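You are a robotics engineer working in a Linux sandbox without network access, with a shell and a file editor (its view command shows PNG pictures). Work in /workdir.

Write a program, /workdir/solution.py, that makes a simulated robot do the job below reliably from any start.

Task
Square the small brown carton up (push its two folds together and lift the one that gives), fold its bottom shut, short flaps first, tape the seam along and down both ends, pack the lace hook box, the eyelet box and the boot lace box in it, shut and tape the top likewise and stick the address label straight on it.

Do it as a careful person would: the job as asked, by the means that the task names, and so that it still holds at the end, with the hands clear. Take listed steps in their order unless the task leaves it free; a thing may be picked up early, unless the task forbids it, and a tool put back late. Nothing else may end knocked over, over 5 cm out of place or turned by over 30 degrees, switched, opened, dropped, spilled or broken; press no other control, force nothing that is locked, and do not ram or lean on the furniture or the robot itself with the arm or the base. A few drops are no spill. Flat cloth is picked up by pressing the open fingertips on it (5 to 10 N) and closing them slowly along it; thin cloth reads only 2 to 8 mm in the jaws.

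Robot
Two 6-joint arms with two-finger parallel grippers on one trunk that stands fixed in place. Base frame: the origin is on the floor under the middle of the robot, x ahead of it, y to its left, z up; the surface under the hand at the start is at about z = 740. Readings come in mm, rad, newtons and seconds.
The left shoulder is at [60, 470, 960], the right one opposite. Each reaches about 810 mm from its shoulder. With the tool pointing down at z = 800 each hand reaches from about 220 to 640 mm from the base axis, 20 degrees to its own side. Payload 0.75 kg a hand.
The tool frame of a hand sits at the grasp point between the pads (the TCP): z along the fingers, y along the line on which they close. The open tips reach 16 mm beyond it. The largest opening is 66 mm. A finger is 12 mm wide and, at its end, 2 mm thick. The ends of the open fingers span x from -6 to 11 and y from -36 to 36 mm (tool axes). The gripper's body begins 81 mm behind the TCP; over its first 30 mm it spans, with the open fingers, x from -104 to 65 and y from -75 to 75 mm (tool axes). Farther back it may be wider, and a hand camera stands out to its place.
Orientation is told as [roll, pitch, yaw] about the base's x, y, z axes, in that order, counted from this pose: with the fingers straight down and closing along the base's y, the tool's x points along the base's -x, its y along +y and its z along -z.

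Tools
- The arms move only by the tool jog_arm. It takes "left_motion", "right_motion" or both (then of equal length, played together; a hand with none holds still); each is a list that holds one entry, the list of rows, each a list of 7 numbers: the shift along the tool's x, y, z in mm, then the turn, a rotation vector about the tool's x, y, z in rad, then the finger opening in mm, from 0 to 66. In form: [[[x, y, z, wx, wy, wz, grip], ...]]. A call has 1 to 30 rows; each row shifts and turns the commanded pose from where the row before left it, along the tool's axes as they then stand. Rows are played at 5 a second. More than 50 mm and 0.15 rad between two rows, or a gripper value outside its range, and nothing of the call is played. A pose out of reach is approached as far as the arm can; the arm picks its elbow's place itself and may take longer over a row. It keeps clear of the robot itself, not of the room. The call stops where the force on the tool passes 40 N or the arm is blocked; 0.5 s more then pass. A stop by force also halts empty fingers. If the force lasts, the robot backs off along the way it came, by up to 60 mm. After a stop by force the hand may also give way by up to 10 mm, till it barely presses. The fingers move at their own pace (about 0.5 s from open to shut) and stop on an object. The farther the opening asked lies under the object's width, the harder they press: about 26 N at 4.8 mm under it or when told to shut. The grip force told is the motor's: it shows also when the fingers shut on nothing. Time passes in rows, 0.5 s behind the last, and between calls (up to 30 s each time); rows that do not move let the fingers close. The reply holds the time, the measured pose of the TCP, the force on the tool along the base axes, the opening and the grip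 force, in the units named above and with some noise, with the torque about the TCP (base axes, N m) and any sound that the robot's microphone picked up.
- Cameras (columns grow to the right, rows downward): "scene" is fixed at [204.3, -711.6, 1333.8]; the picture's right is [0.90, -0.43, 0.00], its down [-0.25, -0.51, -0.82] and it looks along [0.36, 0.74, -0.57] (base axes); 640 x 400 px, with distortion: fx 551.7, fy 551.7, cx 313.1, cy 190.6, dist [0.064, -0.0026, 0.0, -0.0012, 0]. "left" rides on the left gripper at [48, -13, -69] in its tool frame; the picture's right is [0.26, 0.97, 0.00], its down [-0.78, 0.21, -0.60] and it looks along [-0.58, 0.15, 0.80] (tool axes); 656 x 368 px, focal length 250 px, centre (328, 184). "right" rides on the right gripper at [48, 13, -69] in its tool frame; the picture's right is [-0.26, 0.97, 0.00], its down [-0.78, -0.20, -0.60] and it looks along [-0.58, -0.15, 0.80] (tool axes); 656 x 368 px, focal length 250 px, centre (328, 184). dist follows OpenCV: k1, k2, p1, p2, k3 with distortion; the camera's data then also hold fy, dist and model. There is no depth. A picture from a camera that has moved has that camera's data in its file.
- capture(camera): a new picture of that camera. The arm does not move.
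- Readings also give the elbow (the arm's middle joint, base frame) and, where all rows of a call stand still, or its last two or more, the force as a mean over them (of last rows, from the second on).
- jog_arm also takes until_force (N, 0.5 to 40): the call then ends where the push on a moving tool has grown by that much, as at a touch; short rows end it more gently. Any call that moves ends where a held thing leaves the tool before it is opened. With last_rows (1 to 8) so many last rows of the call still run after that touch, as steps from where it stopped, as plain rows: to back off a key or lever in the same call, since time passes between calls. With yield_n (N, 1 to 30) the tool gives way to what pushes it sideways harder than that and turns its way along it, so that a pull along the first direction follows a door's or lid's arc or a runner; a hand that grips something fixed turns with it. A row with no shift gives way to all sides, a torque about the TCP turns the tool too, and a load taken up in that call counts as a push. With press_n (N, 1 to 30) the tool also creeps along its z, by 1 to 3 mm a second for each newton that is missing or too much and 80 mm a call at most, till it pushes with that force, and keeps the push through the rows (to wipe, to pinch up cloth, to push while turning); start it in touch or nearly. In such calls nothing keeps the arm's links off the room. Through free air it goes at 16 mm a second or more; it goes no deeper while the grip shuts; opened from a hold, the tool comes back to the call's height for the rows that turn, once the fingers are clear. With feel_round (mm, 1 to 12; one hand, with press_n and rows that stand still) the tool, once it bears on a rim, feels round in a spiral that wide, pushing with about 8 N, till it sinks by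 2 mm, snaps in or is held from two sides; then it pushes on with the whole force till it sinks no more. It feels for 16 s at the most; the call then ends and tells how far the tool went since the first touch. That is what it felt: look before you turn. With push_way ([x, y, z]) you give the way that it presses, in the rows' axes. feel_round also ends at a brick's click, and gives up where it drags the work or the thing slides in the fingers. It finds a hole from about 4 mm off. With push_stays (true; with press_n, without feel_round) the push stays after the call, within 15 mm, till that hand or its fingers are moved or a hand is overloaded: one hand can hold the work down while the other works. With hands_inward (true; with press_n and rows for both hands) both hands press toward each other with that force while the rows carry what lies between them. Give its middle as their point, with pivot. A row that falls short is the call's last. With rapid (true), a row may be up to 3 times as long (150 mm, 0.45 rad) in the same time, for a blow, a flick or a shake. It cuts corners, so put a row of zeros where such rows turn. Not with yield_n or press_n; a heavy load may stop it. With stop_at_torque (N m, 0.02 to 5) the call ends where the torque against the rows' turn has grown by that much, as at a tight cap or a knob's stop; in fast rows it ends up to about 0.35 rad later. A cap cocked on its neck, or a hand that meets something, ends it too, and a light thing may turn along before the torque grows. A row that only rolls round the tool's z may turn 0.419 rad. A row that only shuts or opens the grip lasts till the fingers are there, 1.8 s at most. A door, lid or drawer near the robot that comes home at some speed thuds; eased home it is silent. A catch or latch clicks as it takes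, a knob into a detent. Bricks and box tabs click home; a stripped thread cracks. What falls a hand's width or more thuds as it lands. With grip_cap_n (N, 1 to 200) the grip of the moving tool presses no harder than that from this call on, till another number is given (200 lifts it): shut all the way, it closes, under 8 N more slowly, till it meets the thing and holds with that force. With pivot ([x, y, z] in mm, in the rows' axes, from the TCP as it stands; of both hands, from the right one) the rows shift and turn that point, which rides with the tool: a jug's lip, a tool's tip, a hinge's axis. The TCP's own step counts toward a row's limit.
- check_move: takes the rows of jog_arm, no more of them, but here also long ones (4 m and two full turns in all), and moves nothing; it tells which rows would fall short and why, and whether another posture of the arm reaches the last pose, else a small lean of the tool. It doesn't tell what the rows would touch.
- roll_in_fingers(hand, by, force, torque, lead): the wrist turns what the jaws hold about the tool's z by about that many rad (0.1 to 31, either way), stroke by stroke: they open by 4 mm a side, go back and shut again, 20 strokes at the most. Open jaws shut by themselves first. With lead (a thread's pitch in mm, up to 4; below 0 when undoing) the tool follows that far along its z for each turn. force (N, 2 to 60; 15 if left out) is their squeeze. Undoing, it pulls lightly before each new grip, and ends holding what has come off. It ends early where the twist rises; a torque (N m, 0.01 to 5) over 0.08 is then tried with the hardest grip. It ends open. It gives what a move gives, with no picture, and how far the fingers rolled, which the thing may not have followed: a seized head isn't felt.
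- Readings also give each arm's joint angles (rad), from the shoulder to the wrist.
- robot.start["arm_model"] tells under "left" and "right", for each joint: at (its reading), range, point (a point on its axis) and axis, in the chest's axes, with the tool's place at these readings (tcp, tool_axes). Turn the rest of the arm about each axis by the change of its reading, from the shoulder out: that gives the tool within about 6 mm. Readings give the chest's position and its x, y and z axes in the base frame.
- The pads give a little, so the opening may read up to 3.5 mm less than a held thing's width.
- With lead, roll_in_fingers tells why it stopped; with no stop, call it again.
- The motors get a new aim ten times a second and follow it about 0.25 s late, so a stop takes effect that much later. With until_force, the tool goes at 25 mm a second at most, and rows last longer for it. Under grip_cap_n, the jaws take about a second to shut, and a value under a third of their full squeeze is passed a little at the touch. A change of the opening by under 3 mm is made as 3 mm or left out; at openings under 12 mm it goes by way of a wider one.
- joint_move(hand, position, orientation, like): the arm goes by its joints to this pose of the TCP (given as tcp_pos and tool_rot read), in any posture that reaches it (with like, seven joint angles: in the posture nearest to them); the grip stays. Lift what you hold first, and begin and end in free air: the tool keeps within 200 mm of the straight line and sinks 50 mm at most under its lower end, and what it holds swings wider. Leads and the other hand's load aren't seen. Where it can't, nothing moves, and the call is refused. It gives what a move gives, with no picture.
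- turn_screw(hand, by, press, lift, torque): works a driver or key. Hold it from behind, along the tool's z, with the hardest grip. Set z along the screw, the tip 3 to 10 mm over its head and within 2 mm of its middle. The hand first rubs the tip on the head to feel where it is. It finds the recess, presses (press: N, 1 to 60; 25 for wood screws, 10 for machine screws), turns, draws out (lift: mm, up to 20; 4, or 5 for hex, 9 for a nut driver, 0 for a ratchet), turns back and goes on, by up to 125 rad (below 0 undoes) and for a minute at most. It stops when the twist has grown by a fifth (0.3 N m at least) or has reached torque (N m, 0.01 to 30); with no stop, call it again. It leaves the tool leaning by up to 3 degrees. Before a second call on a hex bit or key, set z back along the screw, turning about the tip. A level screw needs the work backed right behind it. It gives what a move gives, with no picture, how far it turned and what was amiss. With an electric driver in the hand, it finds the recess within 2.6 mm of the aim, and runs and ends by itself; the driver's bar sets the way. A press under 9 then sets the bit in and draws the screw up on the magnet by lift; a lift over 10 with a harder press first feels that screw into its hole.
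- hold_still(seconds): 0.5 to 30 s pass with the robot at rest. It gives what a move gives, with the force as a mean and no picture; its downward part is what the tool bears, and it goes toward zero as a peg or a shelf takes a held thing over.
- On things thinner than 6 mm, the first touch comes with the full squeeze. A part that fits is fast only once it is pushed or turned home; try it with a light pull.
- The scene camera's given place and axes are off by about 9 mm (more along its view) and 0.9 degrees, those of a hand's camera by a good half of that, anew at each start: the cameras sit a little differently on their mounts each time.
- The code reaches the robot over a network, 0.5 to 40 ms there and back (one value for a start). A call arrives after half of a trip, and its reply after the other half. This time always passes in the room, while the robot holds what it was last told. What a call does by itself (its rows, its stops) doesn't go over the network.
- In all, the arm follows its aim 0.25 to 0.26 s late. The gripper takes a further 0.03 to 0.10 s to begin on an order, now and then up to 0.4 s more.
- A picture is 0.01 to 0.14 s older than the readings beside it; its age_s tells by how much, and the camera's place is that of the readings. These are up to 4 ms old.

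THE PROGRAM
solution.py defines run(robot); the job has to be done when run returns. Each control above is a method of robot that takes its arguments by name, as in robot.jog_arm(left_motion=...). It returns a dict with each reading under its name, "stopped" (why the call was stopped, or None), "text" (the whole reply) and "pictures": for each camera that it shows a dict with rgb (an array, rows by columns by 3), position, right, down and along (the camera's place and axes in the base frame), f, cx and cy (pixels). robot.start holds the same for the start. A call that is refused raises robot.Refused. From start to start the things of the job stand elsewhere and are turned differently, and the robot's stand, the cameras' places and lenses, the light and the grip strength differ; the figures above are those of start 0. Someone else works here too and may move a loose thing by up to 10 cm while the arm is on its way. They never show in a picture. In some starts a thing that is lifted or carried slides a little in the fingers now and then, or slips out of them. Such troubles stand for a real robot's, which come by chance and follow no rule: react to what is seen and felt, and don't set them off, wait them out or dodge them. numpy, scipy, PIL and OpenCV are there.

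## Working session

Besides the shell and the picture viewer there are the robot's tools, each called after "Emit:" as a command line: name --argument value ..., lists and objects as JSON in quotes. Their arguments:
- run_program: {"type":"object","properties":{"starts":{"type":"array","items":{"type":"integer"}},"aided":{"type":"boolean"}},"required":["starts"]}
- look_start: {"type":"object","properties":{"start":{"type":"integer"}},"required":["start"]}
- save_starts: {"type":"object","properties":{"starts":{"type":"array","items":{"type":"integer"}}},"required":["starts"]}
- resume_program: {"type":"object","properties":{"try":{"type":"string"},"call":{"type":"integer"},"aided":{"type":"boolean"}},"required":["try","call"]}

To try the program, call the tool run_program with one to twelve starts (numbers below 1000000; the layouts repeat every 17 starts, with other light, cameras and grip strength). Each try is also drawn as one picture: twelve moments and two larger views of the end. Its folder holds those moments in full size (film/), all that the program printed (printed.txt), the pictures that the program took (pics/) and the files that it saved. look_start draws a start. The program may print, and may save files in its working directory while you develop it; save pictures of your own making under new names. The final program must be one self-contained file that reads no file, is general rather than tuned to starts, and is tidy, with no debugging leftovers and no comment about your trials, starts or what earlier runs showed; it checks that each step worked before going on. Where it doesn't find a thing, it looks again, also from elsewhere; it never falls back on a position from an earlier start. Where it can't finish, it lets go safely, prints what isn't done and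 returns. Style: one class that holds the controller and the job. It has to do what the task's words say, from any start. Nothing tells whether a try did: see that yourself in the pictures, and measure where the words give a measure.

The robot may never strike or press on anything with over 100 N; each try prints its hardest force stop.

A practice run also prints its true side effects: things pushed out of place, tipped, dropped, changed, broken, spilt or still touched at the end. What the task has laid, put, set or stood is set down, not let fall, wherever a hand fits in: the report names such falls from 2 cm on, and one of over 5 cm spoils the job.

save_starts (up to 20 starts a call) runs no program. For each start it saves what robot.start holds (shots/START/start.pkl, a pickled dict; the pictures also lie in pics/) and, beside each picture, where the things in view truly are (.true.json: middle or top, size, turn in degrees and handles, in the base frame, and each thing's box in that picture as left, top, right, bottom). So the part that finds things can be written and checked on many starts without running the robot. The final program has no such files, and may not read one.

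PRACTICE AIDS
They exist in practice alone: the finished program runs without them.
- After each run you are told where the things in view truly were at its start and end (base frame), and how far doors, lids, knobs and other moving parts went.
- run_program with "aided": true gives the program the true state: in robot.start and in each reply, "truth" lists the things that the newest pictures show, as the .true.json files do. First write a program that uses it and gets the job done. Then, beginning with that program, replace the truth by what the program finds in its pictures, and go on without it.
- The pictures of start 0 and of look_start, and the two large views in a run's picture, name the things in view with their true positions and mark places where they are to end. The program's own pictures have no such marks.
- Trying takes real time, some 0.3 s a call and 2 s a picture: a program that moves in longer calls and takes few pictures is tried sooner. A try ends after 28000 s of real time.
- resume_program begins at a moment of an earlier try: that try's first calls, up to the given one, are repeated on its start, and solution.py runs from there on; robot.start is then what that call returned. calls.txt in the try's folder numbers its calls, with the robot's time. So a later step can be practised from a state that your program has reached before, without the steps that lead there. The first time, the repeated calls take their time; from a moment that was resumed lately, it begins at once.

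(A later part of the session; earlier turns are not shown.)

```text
truly, parts that move: small brown carton left wall turns from 90 (shut) to 0 (open) degrees: 2 at the start, 2 to 134.9 on the way, 89.7 at the end; small brown carton left bottom flap turns from 90 (shut) to 0 (open) degrees: 0 at the start, 0 to 2.9 on the way, 1.3 at the end; small brown carton front bottom flap turns from 90 (shut) to 0 (open) degrees: 0 at the start, 0 to 0.1 on the way, 0.1 at the end; small brown carton left top flap turns from 90 (shut) to 0 (open) degrees: 0 at the start, 0 to 0 on the way, -0 at the end; small brown carton front top flap turns from 90 (shut) to 0 (open) degrees: 0 at the start, 0 to 1.3 on the way, 1.3 at the end; small brown carton back wall turns from 90 (shut) to 0 (open) degrees: 178 at the start, 45.1 to 178 on the way, 90.3 at the end; small brown carton back bottom flap turns from 90 (shut) to 0 (open) degrees: 0 at the start, -18.6 to 0 on the way, -4.2 at the end; small brown carton back top flap turns from 90 (shut) to 0 (open) degrees: 0 at the start, 0 to 1.6 on the way, 0.9 at the end

start 7: the program ran to its end; ended at 499 s after 295 calls; force stops 0; side effects: none; picture: runs/089_start7/film.png
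truly, at the start (base frame, mm): small brown carton middle [440.0, -61.0, 742.0], turned -93.0 degrees; lace hook box middle [322.0, 318.0, 766.0], turned -87.0 degrees; small brown carton inside top [395.0, -58.0, 813.0], turned -93.0 degrees; eyelet box middle [327.0, 231.0, 765.0], turned -87.0 degrees; boot lace box middle [331.0, 147.0, 764.0], turned -87.0 degrees; address label middle [522.0, 281.0, 815.0], turned -90.0 degrees; small brown carton left bottom flap middle [359.0, -26.0, 748.0], turned to 0.0 degrees (shut 90.0, open 0.0); small brown carton front bottom flap middle [353.0, -56.0, 742.0], turned to 0.0 degrees (shut 90.0, open 0.0); small brown carton left wall middle [441.0, -31.0, 748.0], turned to 2.0 degrees (shut 90.0, open 0.0); small brown carton back bottom flap middle [346.0, -196.0, 751.0], turned to 0.0 degrees (shut 90.0, open 0.0); small brown carton back wall middle [432.0, -200.0, 751.0], turned to 178.0 degrees (shut 90.0, open 0.0); small brown carton right bottom flap middle [348.0, -226.0, 744.0], turned to -0.0 degrees (shut 90.0, open 0.0); small brown carton left top flap middle [524.0, -35.0, 748.0], turned to 0.0 degrees (shut 90.0, open 0.0); small brown carton front top flap middle [526.0, -65.0, 742.0], turned to 0.0 degrees (shut 90.0, open 0.0); small brown carton right wall middle [430.0, -231.0, 744.0], turned to 2.0 degrees (shut 90.0, open 0.0); goods board middle [327.0, 233.0, 744.0], turned -87.0 degrees
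truly, at the end (base frame, mm): small brown carton middle [270.0, -172.0, 861.0], turned -90.0 degrees; lace hook box middle [322.0, 318.0, 766.0], turned -87.0 degrees; small brown carton inside top [341.0, -172.0, 906.0], turned -90.0 degrees; eyelet box middle [327.0, 231.0, 765.0], turned -87.0 degrees; boot lace box middle [331.0, 147.0, 764.0], turned -87.0 degrees; address label middle [522.0, 281.0, 815.0], turned -90.0 degrees; red tape gun middle [471.0, -421.0, 769.0], turned 21.0 degrees; small brown carton right wall middle [341.0, -276.0, 861.0], turned to 88.3 degrees (shut 90.0, open 0.0); small brown carton right top flap middle [341.0, -276.0, 779.0], turned to 0.0 degrees (shut 90.0, open 0.0); small brown carton right bottom flap middle [341.0, -276.0, 944.0], turned to 0.0 degrees (shut 90.0, open 0.0); small brown carton back wall middle [413.0, -176.0, 861.0], turned to 91.7 degrees (shut 90.0, open 0.0); small brown carton back top flap middle [413.0, -176.0, 775.0], turned to 0.6 degrees (shut 90.0, open 0.0); small brown carton back bottom flap middle [414.0, -176.0, 948.0], turned to -1.5 degrees (shut 90.0, open 0.0); small brown carton front top flap middle [270.0, -172.0, 775.0], turned to 1.2 degrees (shut 90.0, open 0.0); small brown carton front bottom flap middle [270.0, -172.0, 948.0], turned to 0.1 degrees (shut 90.0, open 0.0); orange t-shirt middle [456.0, -798.0, 784.0], its own corners (two of the hem, then the upper outer ends) [[550.0, -789.0, 744.0], [446.0, -817.0, 742.0], [537.0, -669.0, 752.0], [525.0, -857.0, 741.0]], the middle of its top edge [346.0, -765.0, 744.0], 12% lying open
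truly, parts that move: small brown carton left bottom flap turns from 90 (shut) to 0 (open) degrees: 0 at the start, 0 to 0 on the way, -0 at the end; small brown carton front bottom flap turns from 90 (shut) to 0 (open) degrees: 0 at the start, 0 to 0.1 on the way, 0.1 at the end; small brown carton left wall turns from 90 (shut) to 0 (open) degrees: 2 at the start, 2 to 134.6 on the way, 88.3 at the end; small brown carton back bottom flap turns from 90 (shut) to 0 (open) degrees: 0 at the start, -16.1 to 0 on the way, -1.5 at the end; small brown carton back wall turns from 90 (shut) to 0 (open) degrees: 178 at the start, 45.4 to 178 on the way, 91.7 at the end; small brown carton right bottom flap turns from 90 (shut) to 0 (open) degrees: -0 at the start, -0 to -0 on the way, 0 at the end; small brown carton left top flap turns from 90 (shut) to 0 (open) degrees: 0 at the start, 0 to 0 on the way, -0 at the end; small brown carton front top flap turns from 90 (shut) to 0 (open) degrees: 0 at the start, 0 to 1.2 on the way, 1.2 at the end

start 27: the program ran to its end; ended at 711 s after 454 calls; force stops 1, the hardest at 40 N; side effects: none; picture: runs/089_start27/film.png
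truly, at the start (base frame, mm): small brown carton middle [380.0, -165.0, 742.0], turned -114.0 degrees; lace hook box middle [329.0, 197.0, 766.0], turned -91.0 degrees; small brown carton inside top [340.0, -146.0, 813.0], turned -114.0 degrees; eyelet box middle [328.0, 110.0, 765.0], turned -91.0 degrees; boot lace box middle [327.0, 26.0, 764.0], turned -91.0 degrees; address label middle [464.0, 196.0, 815.0], turned -79.0 degrees; goods board middle [328.0, 112.0, 744.0], turned -91.0 degrees; small brown carton left wall middle [393.0, -137.0, 748.0], turned to 2.0 degrees (shut 90.0, open 0.0); label feeder middle [490.0, 201.0, 777.0], turned -79.0 degrees; small brown carton left bottom flap middle [317.0, -104.0, 748.0], turned to 0.0 degrees (shut 90.0, open 0.0); small brown carton left top flap middle [468.0, -170.0, 748.0], turned to 0.0 degrees (shut 90.0, open 0.0); small brown carton back wall middle [324.0, -292.0, 751.0], turned to 178.0 degrees (shut 90.0, open 0.0); small brown carton front bottom flap middle [301.0, -130.0, 742.0], turned to 0.0 degrees (shut 90.0, open 0.0); small brown carton front top flap middle [459.0, -200.0, 742.0], turned to 0.0 degrees (shut 90.0, open 0.0); small brown carton back bottom flap middle [245.0, -257.0, 751.0], turned to 0.0 degrees (shut 90.0, open 0.0); small brown carton back top flap middle [403.0, -327.0, 751.0], turned to 0.0 degrees (shut 90.0, open 0.0)
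truly, at the end (base frame, mm): small brown carton middle [232.0, -179.0, 861.0], turned -103.0 degrees; lace hook box middle [329.0, 197.0, 766.0], turned -91.0 degrees; small brown carton inside top [301.0, -196.0, 906.0], turned -103.0 degrees; eyelet box middle [328.0, 110.0, 765.0], turned -91.0 degrees; boot lace box middle [327.0, 27.0, 764.0], turned -91.0 degrees; address label middle [464.0, 196.0, 815.0], turned -79.0 degrees; red tape gun middle [606.0, -517.0, 769.0], turned -12.0 degrees; small brown carton right wall middle [278.0, -295.0, 861.0], turned to 89.6 degrees (shut 90.0, open 0.0); small brown carton right top flap middle [278.0, -295.0, 779.0], turned to 0.0 degrees (shut 90.0, open 0.0); small brown carton back wall middle [371.0, -213.0, 861.0], turned to 90.4 degrees (shut 90.0, open 0.0); small brown carton right bottom flap middle [278.0, -295.0, 944.0], turned to 0.0 degrees (shut 90.0, open 0.0); small brown carton back top flap middle [371.0, -213.0, 775.0], turned to 0.5 degrees (shut 90.0, open 0.0); small brown carton back bottom flap middle [374.0, -214.0, 948.0], turned to -4.6 degrees (shut 90.0, open 0.0); orange t-shirt middle [406.0, -848.0, 784.0], its own corners (two of the hem, then the upper outer ends) [[500.0, -839.0, 744.0], [396.0, -867.0, 742.0], [487.0, -719.0, 752.0], [475.0, -907.0, 741.0]], the middle of its top edge [296.0, -815.0, 744.0], 12% lying open; small brown carton front top flap middle [232.0, -179.0, 775.0], turned to 1.5 degrees (shut 90.0, open 0.0); small brown carton front bottom flap middle [232.0, -179.0, 948.0], turned to 0.0 degrees (shut 90.0, open 0.0)
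truly, parts that move: small brown carton left wall turns from 90 (shut) to 0 (open) degrees: 2 at the start, 2 to 135 on the way, 89.6 at the end; small brown carton left bottom flap turns from 90 (shut) to 0 (open) degrees: 0 at the start, 0 to 2.6 on the way, 1.3 at the end; small brown carton left top flap turns from 90 (shut) to 0 (open) degrees: 0 at the start, 0 to 0 on the way, -0 at the end; small brown carton back wall turns from 90 (shut) to 0 (open) degrees: 178 at the start, 45 to 178 on the way, 90.4 at the end; small brown carton front bottom flap turns from 90 (shut) to 0 (open) degrees: 0 at the start, 0 to 0 on the way, 0 at the end; small brown carton front top flap turns from 90 (shut) to 0 (open) degrees: 0 at the start, 0 to 1.5 on the way, 1.5 at the end; small brown carton back bottom flap turns from 90 (shut) to 0 (open) degrees: 0 at the start, -18.9 to 0 on the way, -4.6 at the end; small brown carton back top flap turns from 90 (shut) to 0 (open) degrees: 0 at the start, 0 to 1.4 on the way, 0.5 at the end
Trouble in exp: the move was stopped (stopped in row 1 (right hand): the force on the tool passed its limit at 40 N (the readings are from after the stop); the commanded pose is now the measured one).

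start 12: the program ran to its end; ended at 684 s after 396 calls; force stops 0; side effects: none; picture: runs/089_start12/film.png
truly, at the start (base frame, mm): small brown carton middle [468.0, -200.0, 742.0], turned -90.0 degrees; lace hook box middle [393.0, 220.0, 766.0], turned -90.0 degrees; small brown carton inside top [423.0, -200.0, 813.0], turned -90.0 degrees; eyelet box middle [393.0, 133.0, 765.0], turned -90.0 degrees; boot lace box middle [393.0, 49.0, 764.0], turned -90.0 degrees; address label middle [572.0, 120.0, 815.0], turned -90.0 degrees; goods board middle [393.0, 135.0, 744.0], turned -90.0 degrees; small brown carton left bottom flap middle [386.0, -170.0, 748.0], turned to 0.0 degrees (shut 90.0, open 0.0); small brown carton front bottom flap middle [382.0, -200.0, 742.0], turned to 0.0 degrees (shut 90.0, open 0.0); small brown carton back bottom flap middle [382.0, -340.0, 751.0], turned to 0.0 degrees (shut 90.0, open 0.0); small brown carton left wall middle [468.0, -170.0, 748.0], turned to 2.0 degrees (shut 90.0, open 0.0); label feeder middle [598.0, 120.0, 777.0], turned -90.0 degrees; small brown carton right bottom flap middle [386.0, -370.0, 744.0], turned to -0.0 degrees (shut 90.0, open 0.0); small brown carton back wall middle [468.0, -340.0, 751.0], turned to 178.0 degrees (shut 90.0, open 0.0); small brown carton right wall middle [468.0, -370.0, 744.0], turned to 2.0 degrees (shut 90.0, open 0.0); small brown carton left top flap middle [551.0, -170.0, 748.0], turned to 0.0 degrees (shut 90.0, open 0.0)
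truly, at the end (base frame, mm): small brown carton middle [240.0, -161.0, 856.0], turned -90.0 degrees; small brown carton inside top [310.0, -161.0, 903.0], turned -90.0 degrees; address label middle [572.0, 120.0, 815.0], turned -90.0 degrees; red tape gun middle [493.0, -526.0, 769.0], turned 9.0 degrees; small brown carton right wall middle [312.0, -269.0, 859.0], turned to 85.4 degrees (shut 90.0, open 0.0); small brown carton right top flap middle [315.0, -269.0, 776.0], turned to -0.0 degrees (shut 90.0, open 0.0); small brown carton right bottom flap middle [309.0, -269.0, 941.0], turned to 0.0 degrees (shut 90.0, open 0.0); orange t-shirt middle [508.0, -898.0, 783.0], its own corners (two of the hem, then the upper outer ends) [[601.0, -889.0, 744.0], [496.0, -917.0, 742.0], [598.0, -782.0, 749.0], [576.0, -957.0, 741.0]], the middle of its top edge [396.0, -865.0, 744.0], 12% lying open; small brown carton back wall middle [383.0, -172.0, 861.0], turned to 94.6 degrees (shut 90.0, open 0.0); small brown carton back top flap middle [386.0, -172.0, 775.0], turned to 0.3 degrees (shut 90.0, open 0.0); small brown carton back bottom flap middle [380.0, -172.0, 948.0], turned to 0.3 degrees (shut 90.0, open 0.0); edge fence middle [593.0, 552.0, 769.0], turned -180.0 degrees; small brown carton front top flap middle [244.0, -161.0, 770.0], turned to 1.2 degrees (shut 90.0, open 0.0); small brown carton front bottom flap middle [237.0, -161.0, 943.0], turned to 0.1 degrees (shut 90.0, open 0.0); striker plate middle [593.0, 614.0, 765.0], turned -180.0 degrees
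truly, parts that move: small brown carton left bottom flap turns from 90 (shut) to 0 (open) degrees: 0 at the start, 0 to 0 on the way, 0 at the end; small brown carton front bottom flap turns from 90 (shut) to 0 (open) degrees: 0 at the start, 0 to 0.1 on the way, 0.1 at the end; small brown carton back bottom flap turns from 90 (shut) to 0 (open) degrees: 0 at the start, -6.8 to 1 on the way, 0.3 at the end; small brown carton left wall turns from 90 (shut) to 0 (open) degrees: 2 at the start, 2 to 132.9 on the way, 85.5 at the end; small brown carton right bottom flap turns from 90 (shut) to 0 (open) degrees: -0 at the start, -0 to -0 on the way, 0 at the end; small brown carton back wall turns from 90 (shut) to 0 (open) degrees: 178 at the start, 47.1 to 178 on the way, 94.6 at the end; small brown carton right wall turns from 90 (shut) to 0 (open) degrees: 2 at the start, 2 to 132.9 on the way, 85.4 at the end; small brown carton left top flap turns from 90 (shut) to 0 (open) degrees: 0 at the start, 0 to 0.2 on the way, 0.2 at the end

start 11: the program ran to its end; ended at 586 s after 284 calls; force stops 0; side effects: none; picture: runs/089_start11/film.png
truly, at the start (base frame, mm): small brown carton middle [418.0, -100.0, 742.0], turned -90.0 degrees; lace hook box middle [369.0, 117.0, 766.0], turned 87.0 degrees; small brown carton inside top [373.0, -100.0, 813.0], turned -90.0 degrees; eyelet box middle [374.0, 204.0, 765.0], turned 86.0 degrees; boot lace box middle [379.0, 288.0, 764.0], turned 86.0 degrees; address label middle [522.0, 220.0, 815.0], turned -90.0 degrees; label feeder middle [548.0, 220.0, 777.0], turned -90.0 degrees; goods board middle [374.0, 202.0, 744.0], turned 87.0 degrees; small brown carton left bottom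 flap middle [336.0, -70.0, 748.0], turned to 0.0 degrees (shut 90.0, open 0.0); small brown carton front bottom flap middle [332.0, -100.0, 742.0], turned to 0.0 degrees (shut 90.0, open 0.0); small brown carton left wall middle [418.0, -70.0, 748.0], turned to 2.0 degrees (shut 90.0, open 0.0); small brown carton back bottom flap middle [332.0, -240.0, 751.0], turned to 0.0 degrees (shut 90.0, open 0.0); small brown carton right bottom flap middle [336.0, -270.0, 744.0], turned to -0.0 degrees (shut 90.0, open 0.0); small brown carton back wall middle [418.0, -240.0, 751.0], turned to 178.0 degrees (shut 90.0, open 0.0); small brown carton left top flap middle [500.0, -70.0, 748.0], turned to 0.0 degrees (shut 90.0, open 0.0); small brown carton front top flap middle [504.0, -100.0, 742.0], turned to 0.0 degrees (shut 90.0, open 0.0)
truly, at the end (base frame, mm): small brown carton middle [283.0, -174.0, 861.0], turned -88.0 degrees; small brown carton inside top [355.0, -171.0, 906.0], turned -88.0 degrees; boot lace box middle [379.0, 288.0, 764.0], turned 86.0 degrees; address label middle [522.0, 220.0, 815.0], turned -90.0 degrees; small brown carton right bottom flap middle [359.0, -275.0, 944.0], turned to 0.0 degrees (shut 90.0, open 0.0); small brown carton right wall middle [359.0, -275.0, 861.0], turned to 88.5 degrees (shut 90.0, open 0.0); red tape gun middle [436.0, -439.0, 769.0], turned 0.0 degrees; orange t-shirt middle [456.0, -798.0, 784.0], its own corners (two of the hem, then the upper outer ends) [[550.0, -789.0, 744.0], [446.0, -817.0, 742.0], [537.0, -669.0, 752.0], [525.0, -857.0, 741.0]], the middle of its top edge [346.0, -765.0, 744.0], 12% lying open; edge fence middle [543.0, 652.0, 769.0], turned -180.0 degrees; small brown carton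 front bottom flap middle [283.0, -174.0, 948.0], turned to 0.2 degrees (shut 90.0, open 0.0)
truly, parts that move: small brown carton left bottom flap turns from 90 (shut) to 0 (open) degrees: 0 at the start, 0 to 0 on the way, -0 at the end; small brown carton front bottom flap turns from 90 (shut) to 0 (open) degrees: 0 at the start, 0 to 0.2 on the way, 0.2 at the end; small brown carton left wall turns from 90 (shut) to 0 (open) degrees: 2 at the start, 2 to 135 on the way, 88.5 at the end; small brown carton back bottom flap turns from 90 (shut) to 0 (open) degrees: 0 at the start, -20.2 to 0 on the way, -5.1 at the end; small brown carton right bottom flap turns from 90 (shut) to 0 (open) degrees: -0 at the start, -0 to -0 on the way, 0 at the end; small brown carton back wall turns from 90 (shut) to 0 (open) degrees: 178 at the start, 45 to 178 on the way, 91.5 at the end; small brown carton left top flap turns from 90 (shut) to 0 (open) degrees: 0 at the start, 0 to 0 on the way, -0 at the end; small brown carton front top flap turns from 90 (shut) to 0 (open) degrees: 0 at the start, 0 to 2 on the way, 1.6 at the end
Trouble in exp: the move was stopped (stopped in row 8 (right hand): the held thing left the tool; the commanded pose is now the measured one).
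Trouble in exp: there is no room for the right hand.
Trouble in exp: there is no room for the right hand.
Trouble in exp: there is no room for the right hand.

start 19: the program ran to its end; ended at 522 s after 319 calls; force stops 0; side effects: none; picture: runs/089_start19/film.png
truly, at the start (base frame, mm): small brown carton middle [422.0, -148.0, 742.0], turned -95.0 degrees; lace hook box middle [377.0, 133.0, 766.0], turned 98.0 degrees; small brown carton inside top [378.0, -144.0, 814.0], turned -95.0 degrees; eyelet box middle [365.0, 219.0, 765.0], turned 98.0 degrees; boot lace box middle [353.0, 302.0, 764.0], turned 98.0 degrees; address label middle [516.0, 83.0, 815.0], turned -82.0 degrees; small brown carton left bottom flap middle [342.0, -111.0, 748.0], turned to 0.0 degrees (shut 90.0, open 0.0); small brown carton front bottom flap middle [336.0, -141.0, 742.0], turned to -0.0 degrees (shut 90.0, open 0.0); small brown carton left wall middle [425.0, -118.0, 748.0], turned to 2.0 degrees (shut 90.0, open 0.0); small brown carton back bottom flap middle [324.0, -280.0, 751.0], turned to 0.0 degrees (shut 90.0, open 0.0); small brown carton back wall middle [410.0, -288.0, 751.0], turned to 178.0 degrees (shut 90.0, open 0.0); goods board middle [365.0, 217.0, 744.0], turned 98.0 degrees; small brown carton left top flap middle [507.0, -125.0, 748.0], turned to 0.0 degrees (shut 90.0, open 0.0); small brown carton front top flap middle [508.0, -156.0, 742.0], turned to -0.0 degrees (shut 90.0, open 0.0); small brown carton back top flap middle [496.0, -295.0, 751.0], turned to 0.0 degrees (shut 90.0, open 0.0); label feeder middle [541.0, 87.0, 777.0], turned -82.0 degrees
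truly, at the end (base frame, mm): small brown carton middle [279.0, -179.0, 861.0], turned -88.0 degrees; lace hook box middle [377.0, 133.0, 766.0], turned 98.0 degrees; small brown carton inside top [351.0, -176.0, 906.0], turned -88.0 degrees; eyelet box middle [365.0, 219.0, 765.0], turned 98.0 degrees; boot lace box middle [353.0, 302.0, 764.0], turned 98.0 degrees; address label middle [516.0, 83.0, 815.0], turned -82.0 degrees; red tape gun middle [525.0, -582.0, 769.0], turned -17.0 degrees; small brown carton right wall middle [355.0, -281.0, 861.0], turned to 87.7 degrees (shut 90.0, open 0.0); small brown carton right top flap middle [355.0, -281.0, 779.0], turned to -0.0 degrees (shut 90.0, open 0.0); small brown carton right bottom flap middle [355.0, -281.0, 944.0], turned to -0.0 degrees (shut 90.0, open 0.0); orange t-shirt middle [456.0, -948.0, 784.0], its own corners (two of the hem, then the upper outer ends) [[550.0, -939.0, 744.0], [446.0, -967.0, 742.0], [537.0, -819.0, 752.0], [525.0, -1007.0, 741.0]], the middle of its top edge [346.0, -915.0, 744.0], 12% lying open; small brown carton back wall middle [423.0, -179.0, 861.0], turned to 92.3 degrees (shut 90.0, open 0.0); small brown carton back top flap middle [423.0, -179.0, 775.0], turned to 0.8 degrees (shut 90.0, open 0.0); small brown carton back bottom flap middle [426.0, -179.0, 948.0], turned to -4.0 degrees (shut 90.0, open 0.0); small brown carton front top flap middle [280.0, -179.0, 775.0], turned to 1.3 degrees (shut 90.0, open 0.0); small brown carton front bottom flap middle [280.0, -179.0, 948.0], turned to 0.1 degrees (shut 90.0, open 0.0)
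truly, parts that move: small brown carton left bottom flap turns from 90 (shut) to 0 (open) degrees: 0 at the start, 0 to 0 on the way, 0 at the end; small brown carton front bottom flap turns from 90 (shut) to 0 (open) degrees: -0 at the start, -0 to 0.1 on the way, 0.1 at the end; small brown carton left wall turns from 90 (shut) to 0 (open) degrees: 2 at the start, 2 to 135 on the way, 87.7 at the end; small brown carton back bottom flap turns from 90 (shut) to 0 (open) degrees: 0 at the start, -18.1 to 0 on the way, -4 at the end; small brown carton back wall turns from 90 (shut) to 0 (open) degrees: 178 at the start, 45 to 178 on the way, 92.3 at the end; small brown carton left top flap turns from 90 (shut) to 0 (open) degrees: 0 at the start, 0 to 0 on the way, 0 at the end; small brown carton front top flap turns from 90 (shut) to 0 (open) degrees: -0 at the start, -0 to 2.6 on the way, 1.3 at the end; small brown carton back top flap turns from 90 (shut) to 0 (open) degrees: 0 at the start, 0 to 1.3 on the way, 0.8 at the end

start 20: the program ran to its end; ended at 610 s after 367 calls; force stops 0; side effects: none; picture: runs/089_start20/film.png
truly, at the start (base frame, mm): small brown carton middle [440.0, -278.0, 742.0], turned -76.0 degrees; lace hook box middle [321.0, 122.0, 766.0], turned 88.0 degrees; small brown carton inside top [397.0, -289.0, 813.0], turned -76.0 degrees; eyelet box middle [324.0, 209.0, 765.0], turned 88.0 degrees; boot lace box middle [326.0, 293.0, 764.0], turned 88.0 degrees; address label middle [532.0, 33.0, 815.0], turned -90.0 degrees; small brown carton left wall middle [433.0, -249.0, 748.0], turned to 2.0 degrees (shut 90.0, open 0.0); small brown carton back wall middle [473.0, -414.0, 751.0],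 turned to 178.0 degrees (shut 90.0, open 0.0); small brown carton left bottom flap middle [353.0, -269.0, 748.0], turned to 0.0 degrees (shut 90.0, open 0.0); small brown carton front bottom flap middle [356.0, -299.0, 742.0], turned to 0.0 degrees (shut 90.0, open 0.0); small brown carton back bottom flap middle [389.0, -435.0, 751.0], turned to 0.0 degrees (shut 90.0, open 0.0); small brown carton left top flap middle [513.0, -230.0, 748.0], turned to 0.0 degrees (shut 90.0, open 0.0); small brown carton right wall middle [480.0, -444.0, 744.0], turned to 2.0 degrees (shut 90.0, open 0.0); small brown carton front top flap middle [524.0, -258.0, 742.0], turned to 0.0 degrees (shut 90.0, open 0.0); small brown carton back top flap middle [557.0, -394.0, 751.0], turned to 0.0 degrees (shut 90.0, open 0.0); small brown carton right bottom flap middle [400.0, -463.0, 744.0], turned to -0.0 degrees (shut 90.0, open 0.0)
truly, at the end (base frame, mm): small brown carton middle [272.0, -168.0, 861.0], turned -87.0 degrees; small brown carton inside top [343.0, -164.0, 906.0], turned -87.0 degrees; boot lace box middle [326.0, 293.0, 764.0], turned 88.0 degrees; address label middle [532.0, 33.0, 815.0], turned -90.0 degrees; red tape gun middle [465.0, -595.0, 769.0], turned 16.0 degrees; orange t-shirt middle [456.0, -948.0, 784.0], its own corners (two of the hem, then the upper outer ends) [[550.0, -939.0, 744.0], [446.0, -967.0, 742.0], [537.0, -819.0, 752.0], [525.0, -1007.0, 741.0]], the middle of its top edge [346.0, -915.0, 744.0], 12% lying open; small brown carton right wall middle [350.0, -269.0, 861.0], turned to 87.0 degrees (shut 90.0, open 0.0); small brown carton right top flap middle [349.0, -269.0, 779.0], turned to -0.0 degrees (shut 90.0, open 0.0);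 small brown carton right bottom flap middle [349.0, -269.0, 944.0], turned to -0.0 degrees (shut 90.0, open 0.0); edge fence middle [543.0, 502.0, 769.0], turned -180.0 degrees; striker plate middle [543.0, 564.0, 765.0], turned -180.0 degrees; plate board middle [543.0, 568.0, 750.0], turned -90.0 degrees
truly, parts that move: small brown carton left wall turns from 90 (shut) to 0 (open) degrees: 2 at the start, 2 to 134.5 on the way, 86.9 at the end; small brown carton back wall turns from 90 (shut) to 0 (open) degrees: 178 at the start, 45.5 to 178 on the way, 93.1 at the end; small brown carton left bottom flap turns from 90 (shut) to 0 (open) degrees: 0 at the start, 0 to 0 on the way, 0 at the end; small brown carton front bottom flap turns from 90 (shut) to 0 (open) degrees: 0 at the start, 0 to 0.1 on the way, 0.1 at the end; small brown carton back bottom flap turns from 90 (shut) to 0 (open) degrees: 0 at the start, -19 to 0 on the way, -4.5 at the end; small brown carton left top flap turns from 90 (shut) to 0 (open) degrees: 0 at the start, 0 to 0 on the way, 0 at the end; small brown carton right wall turns from 90 (shut) to 0 (open) degrees: 2 at the start, 2 to 134.5 on the way, 87 at the end; small brown carton front top flap turns from 90 (shut) to 0 (open) degrees: 0 at the start, 0 to 1.5 on the way, 1.5 at the end

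start 23: the program ran to its end; ended at 804 s after 465 calls; force stops 0; side effects: none; picture: runs/089_start23/film.png
truly, at the start (base frame, mm): small brown carton middle [361.0, -193.0, 742.0], turned -65.0 degrees; lace hook box middle [379.0, 367.0, 766.0], turned -85.0 degrees; small brown carton inside top [320.0, -212.0, 813.0], turned -65.0 degrees; eyelet box middle [386.0, 280.0, 765.0], turned -85.0 degrees; boot lace box middle [393.0, 196.0, 764.0], turned -85.0 degrees; address label middle [534.0, 168.0, 815.0], turned -88.0 degrees; small brown carton left wall middle [348.0, -166.0, 748.0], turned to 2.0 degrees (shut 90.0, open 0.0); small brown carton left bottom flap middle [273.0, -201.0, 748.0], turned to 0.0 degrees (shut 90.0, open 0.0); small brown carton front bottom flap middle [282.0, -230.0, 742.0], turned to 0.0 degrees (shut 90.0, open 0.0); goods board middle [386.0, 282.0, 744.0], turned -85.0 degrees; small brown carton left top flap middle [423.0, -131.0, 748.0], turned to 0.0 degrees (shut 90.0, open 0.0); small brown carton front top flap middle [439.0, -157.0, 742.0], turned to 0.0 degrees (shut 90.0, open 0.0); label feeder middle [560.0, 169.0, 777.0], turned -88.0 degrees; small brown carton back wall middle [419.0, -320.0, 751.0], turned to 178.0 degrees (shut 90.0, open 0.0); small brown carton back bottom flap middle [341.0, -357.0, 751.0], turned to 0.0 degrees (shut 90.0, open 0.0); small brown carton back top flap middle [498.0, -284.0, 751.0], turned to 0.0 degrees (shut 90.0, open 0.0)
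truly, at the end (base frame, mm): small brown carton middle [269.0, -183.0, 861.0], turned -91.0 degrees; lace hook box middle [379.0, 367.0, 766.0], turned -85.0 degrees; small brown carton inside top [341.0, -184.0, 906.0], turned -91.0 degrees; eyelet box middle [386.0, 280.0, 765.0], turned -85.0 degrees; boot lace box middle [393.0, 196.0, 764.0], turned -85.0 degrees; address label middle [534.0, 168.0, 815.0], turned -88.0 degrees; red tape gun middle [497.0, -524.0, 769.0], turned -26.0 degrees; small brown carton right wall middle [339.0, -290.0, 861.0], turned to 86.8 degrees (shut 90.0, open 0.0); small brown carton right top flap middle [338.0, -290.0, 779.0], turned to 0.0 degrees (shut 90.0, open 0.0); small brown carton right bottom flap middle [338.0, -290.0, 944.0], turned to 0.0 degrees (shut 90.0, open 0.0); small brown carton back wall middle [412.0, -193.0, 861.0], turned to 93.2 degrees (shut 90.0, open 0.0); small brown carton back top flap middle [412.0, -193.0, 775.0], turned to 0.3 degrees (shut 90.0, open 0.0); small brown carton back bottom flap middle [415.0, -193.0, 948.0], turned to -4.6 degrees (shut 90.0, open 0.0); small brown carton front top flap middle [270.0, -183.0, 775.0], turned to 1.7 degrees (shut 90.0, open 0.0); small brown carton front bottom flap middle [269.0, -183.0, 948.0], turned to 0.1 degrees (shut 90.0, open 0.0); orange t-shirt middle [456.0, -848.0, 784.0], its own corners (two of the hem, then the upper outer ends) [[550.0, -839.0, 744.0], [446.0, -867.0, 742.0], [537.0, -719.0, 752.0], [525.0, -907.0, 741.0]], the middle of its top edge [346.0, -815.0, 744.0], 12% lying open
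truly, parts that move: small brown carton left wall turns from 90 (shut) to 0 (open) degrees: 2 at the start, 2 to 133.8 on the way, 86.8 at the end; small brown carton left bottom flap turns from 90 (shut) to 0 (open) degrees: 0 at the start, 0 to 0 on the way, -0 at the end; small brown carton front bottom flap turns from 90 (shut) to 0 (open) degrees: 0 at the start, 0 to 0.1 on the way, 0.1 at the end; small brown carton left top flap turns from 90 (shut) to 0 (open) degrees: 0 at the start, 0 to 0 on the way, -0 at the end; small brown carton front top flap turns from 90 (shut) to 0 (open) degrees: 0 at the start, 0 to 1.7 on the way, 1.7 at the end; small brown carton back wall turns from 90 (shut) to 0 (open) degrees: 178 at the start, 46.2 to 178 on the way, 93.2 at the end; small brown carton back bottom flap turns from 90 (shut) to 0 (open) degrees: 0 at the start, -18.5 to 0 on the way, -4.6 at the end; small brown carton back top flap turns from 90 (shut) to 0 (open) degrees: 0 at the start, 0 to 0.9 on the way, 0.3 at the end
Trouble in survey: the lace hook box was not found.

start 26: the program ran to its end; ended at 654 s after 404 calls; force stops 0; side effects: none; picture: runs/089_start26/film.png
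truly, at the start (base frame, mm): lace hook box middle [329.0, 137.0, 766.0], turned 91.0 degrees; small brown carton inside top [411.0, -205.0, 813.0], turned -125.0 degrees; eyelet box middle [327.0, 224.0, 765.0], turned 91.0 degrees; boot lace box middle [324.0, 308.0, 764.0], turned 91.0 degrees; address label middle [521.0, 169.0, 815.0], turned -110.0 degrees; small brown carton left bottom flap middle [397.0, -159.0, 748.0], turned to 0.0 degrees (shut 90.0, open 0.0); small brown carton front bottom flap middle [377.0, -181.0, 742.0], turned to 0.0 degrees (shut 90.0, open 0.0); small brown carton back bottom flap middle [297.0, -296.0, 751.0], turned to 0.0 degrees (shut 90.0, open 0.0); small brown carton left wall middle [465.0, -206.0, 748.0], turned to 2.0 degrees (shut 90.0, open 0.0); small brown carton back wall middle [368.0, -346.0, 751.0], turned to 178.0 degrees (shut 90.0, open 0.0); small brown carton right bottom flap middle [283.0, -323.0, 744.0], turned to -0.0 degrees (shut 90.0, open 0.0); goods board middle [327.0, 222.0, 744.0], turned 91.0 degrees; small brown carton right wall middle [350.0, -370.0, 744.0], turned to 2.0 degrees (shut 90.0, open 0.0); small brown carton left top flap middle [533.0, -253.0, 748.0], turned to 0.0 degrees (shut 90.0, open 0.0); small brown carton front top flap middle [519.0, -280.0, 742.0], turned to 0.0 degrees (shut 90.0, open 0.0); small brown carton back top flap middle [439.0, -395.0, 751.0], turned to 0.0 degrees (shut 90.0, open 0.0)
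truly, at the end (base frame, mm): small brown carton middle [283.0, -187.0, 861.0], turned -88.0 degrees; small brown carton inside top [355.0, -185.0, 906.0], turned -88.0 degrees; eyelet box middle [327.0, 224.0, 765.0], turned 91.0 degrees; boot lace box middle [324.0, 308.0, 764.0], turned 91.0 degrees; address label middle [521.0, 169.0, 815.0], turned -110.0 degrees; red tape gun middle [541.0, -565.0, 769.0], turned -10.0 degrees; small brown carton right wall middle [358.0, -288.0, 861.0], turned to 88.5 degrees (shut 90.0, open 0.0); small brown carton right top flap middle [358.0, -288.0, 779.0], turned to 0.0 degrees (shut 90.0, open 0.0); small brown carton right bottom flap middle [358.0, -288.0, 944.0], turned to 0.0 degrees (shut 90.0, open 0.0); orange t-shirt middle [457.0, -897.0, 784.0], its own corners (two of the hem, then the upper outer ends) [[551.0, -889.0, 744.0], [446.0, -917.0, 742.0], [537.0, -768.0, 752.0], [526.0, -957.0, 741.0]], the middle of its top edge [346.0, -865.0, 744.0], 12% lying open; small brown carton back wall middle [427.0, -186.0, 861.0], turned to 91.5 degrees (shut 90.0, open 0.0); small brown carton back top flap middle [427.0, -186.0, 775.0], turned to 0.3 degrees (shut 90.0, open 0.0); small brown carton back bottom flap middle [427.0, -186.0, 948.0], turned to 0.0 degrees (shut 90.0, open 0.0); edge fence middle [543.0, 552.0, 769.0], turned -180.0 degrees; small brown carton front top flap middle [284.0, -187.0, 775.0], turned to 1.3 degrees (shut 90.0, open 0.0); small brown carton front bottom flap middle [283.0, -187.0, 948.0], turned to 0.1 degrees (shut 90.0, open 0.0)
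truly, parts that move: small brown carton left bottom flap turns from 90 (shut) to 0 (open) degrees: 0 at the start, 0 to 0 on the way, -0 at the end; small brown carton front bottom flap turns from 90 (shut) to 0 (open) degrees: 0 at the start, 0 to 0.1 on the way, 0.1 at the end; small brown carton back bottom flap turns from 90 (shut) to 0 (open) degrees: 0 at the start, -8.7 to 0.1 on the way, 0 at the end; small brown carton left wall turns from 90 (shut) to 0 (open) degrees: 2 at the start, 2 to 133.1 on the way, 88.5 at the end; small brown carton back wall turns from 90 (shut) to 0 (open) degrees: 178 at the start, 46.9 to 178 on the way, 91.5 at the end; small brown carton right bottom flap turns from 90 (shut) to 0 (open) degrees: -0 at the start, -0 to -0 on the way, 0 at the end; small brown carton right wall turns from 90 (shut) to 0 (open) degrees: 2 at the start, 2 to 133.1 on the way, 88.5 at the end; small brown carton left top flap turns from 90 (shut) to 0 (open) degrees: 0 at the start, 0 to 0 on the way, -0 at the end
Trouble in exp: the move was stopped (stopped in row 7 (right hand): the held thing left the tool; the commanded pose is now the measured one).

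start 32: the program ran to its end; ended at 570 s after 325 calls; force stops 0; side effects: none; picture: runs/089_start32/film.png
truly, at the start (base frame, mm): small brown carton middle [452.0, -219.0, 742.0], turned -62.0 degrees; lace hook box middle [380.0, 314.0, 766.0], turned -87.0 degrees; small brown carton inside top [413.0, -239.0, 813.0], turned -62.0 degrees; eyelet box middle [385.0, 227.0, 765.0], turned -87.0 degrees; boot lace box middle [389.0, 144.0, 764.0], turned -87.0 degrees; address label middle [533.0, 72.0, 815.0], turned -79.0 degrees; small brown carton left bottom flap middle [365.0, -230.0, 748.0], turned to 0.0 degrees (shut 90.0, open 0.0); small brown carton front bottom flap middle [376.0, -259.0, 742.0], turned to 0.0 degrees (shut 90.0, open 0.0); small brown carton left wall middle [438.0, -192.0, 748.0], turned to 2.0 degrees (shut 90.0, open 0.0); goods board middle [385.0, 229.0, 744.0], turned -87.0 degrees; small brown carton left top flap middle [511.0, -154.0, 748.0], turned to 0.0 degrees (shut 90.0, open 0.0); small brown carton back bottom flap middle [440.0, -383.0, 751.0], turned to 0.0 degrees (shut 90.0, open 0.0); small brown carton front top flap middle [529.0, -179.0, 742.0], turned to 0.0 degrees (shut 90.0, open 0.0); small brown carton back wall middle [517.0, -343.0, 751.0], turned to 178.0 degrees (shut 90.0, open 0.0); label feeder middle [558.0, 77.0, 777.0], turned -79.0 degrees; small brown carton back top flap middle [593.0, -303.0, 751.0], turned to 0.0 degrees (shut 90.0, open 0.0)
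truly, at the end (base frame, mm): small brown carton middle [272.0, -185.0, 861.0], turned -88.0 degrees; lace hook box middle [380.0, 314.0, 766.0], turned -87.0 degrees; small brown carton inside top [344.0, -182.0, 906.0], turned -88.0 degrees; eyelet box middle [385.0, 227.0, 765.0], turned -87.0 degrees; boot lace box middle [389.0, 144.0, 764.0], turned -87.0 degrees; address label middle [533.0, 72.0, 815.0], turned -79.0 degrees; red tape gun middle [487.0, -568.0, 769.0], turned -11.0 degrees; small brown carton right wall middle [348.0, -285.0, 861.0], turned to 89.1 degrees (shut 90.0, open 0.0); small brown carton right top flap middle [348.0, -285.0, 779.0], turned to 0.0 degrees (shut 90.0, open 0.0); small brown carton right bottom flap middle [348.0, -285.0, 944.0], turned to 0.0 degrees (shut 90.0, open 0.0); orange t-shirt middle [456.0, -898.0, 784.0], its own corners (two of the hem, then the upper outer ends) [[550.0, -889.0, 744.0], [446.0, -917.0, 742.0], [537.0, -769.0, 752.0], [525.0, -957.0, 741.0]], the middle of its top edge [346.0, -865.0, 744.0], 12% lying open; small brown carton back wall middle [416.0, -181.0, 861.0], turned to 90.9 degrees (shut 90.0, open 0.0); small brown carton back top flap middle [415.0, -181.0, 775.0], turned to 0.7 degrees (shut 90.0, open 0.0); small brown carton back bottom flap middle [415.0, -181.0, 948.0], turned to 0.6 degrees (shut 90.0, open 0.0); small brown carton front top flap middle [273.0, -185.0, 775.0], turned to 1.4 degrees (shut 90.0, open 0.0); small brown carton front bottom flap middle [272.0, -185.0, 948.0], turned to 0.1 degrees (shut 90.0, open 0.0)
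truly, parts that move: small brown carton left bottom flap turns from 90 (shut) to 0 (open) degrees: 0 at the start, 0 to 0 on the way, -0 at the end; small brown carton front bottom flap turns from 90 (shut) to 0 (open) degrees: 0 at the start, 0 to 0.1 on the way, 0.1 at the end; small brown carton left wall turns from 90 (shut) to 0 (open) degrees: 2 at the start, 2 to 134.3 on the way, 89.1 at the end; small brown carton left top flap turns from 90 (shut) to 0 (open) degrees: 0 at the start, 0 to 0 on the way, -0 at the end; small brown carton back bottom flap turns from 90 (shut) to 0 (open) degrees: 0 at the start, -13 to 0.8 on the way, 0.6 at the end; small brown carton front top flap turns from 90 (shut) to 0 (open) degrees: 0 at the start, 0 to 1.4 on the way, 1.4 at the end; small brown carton back wall turns from 90 (shut) to 0 (open) degrees: 178 at the start, 45.7 to 178 on the way, 90.9 at the end; small brown carton back top flap turns from 90 (shut) to 0 (open) degrees: 0 at the start, 0 to 0.7 on the way, 0.7 at the end
```

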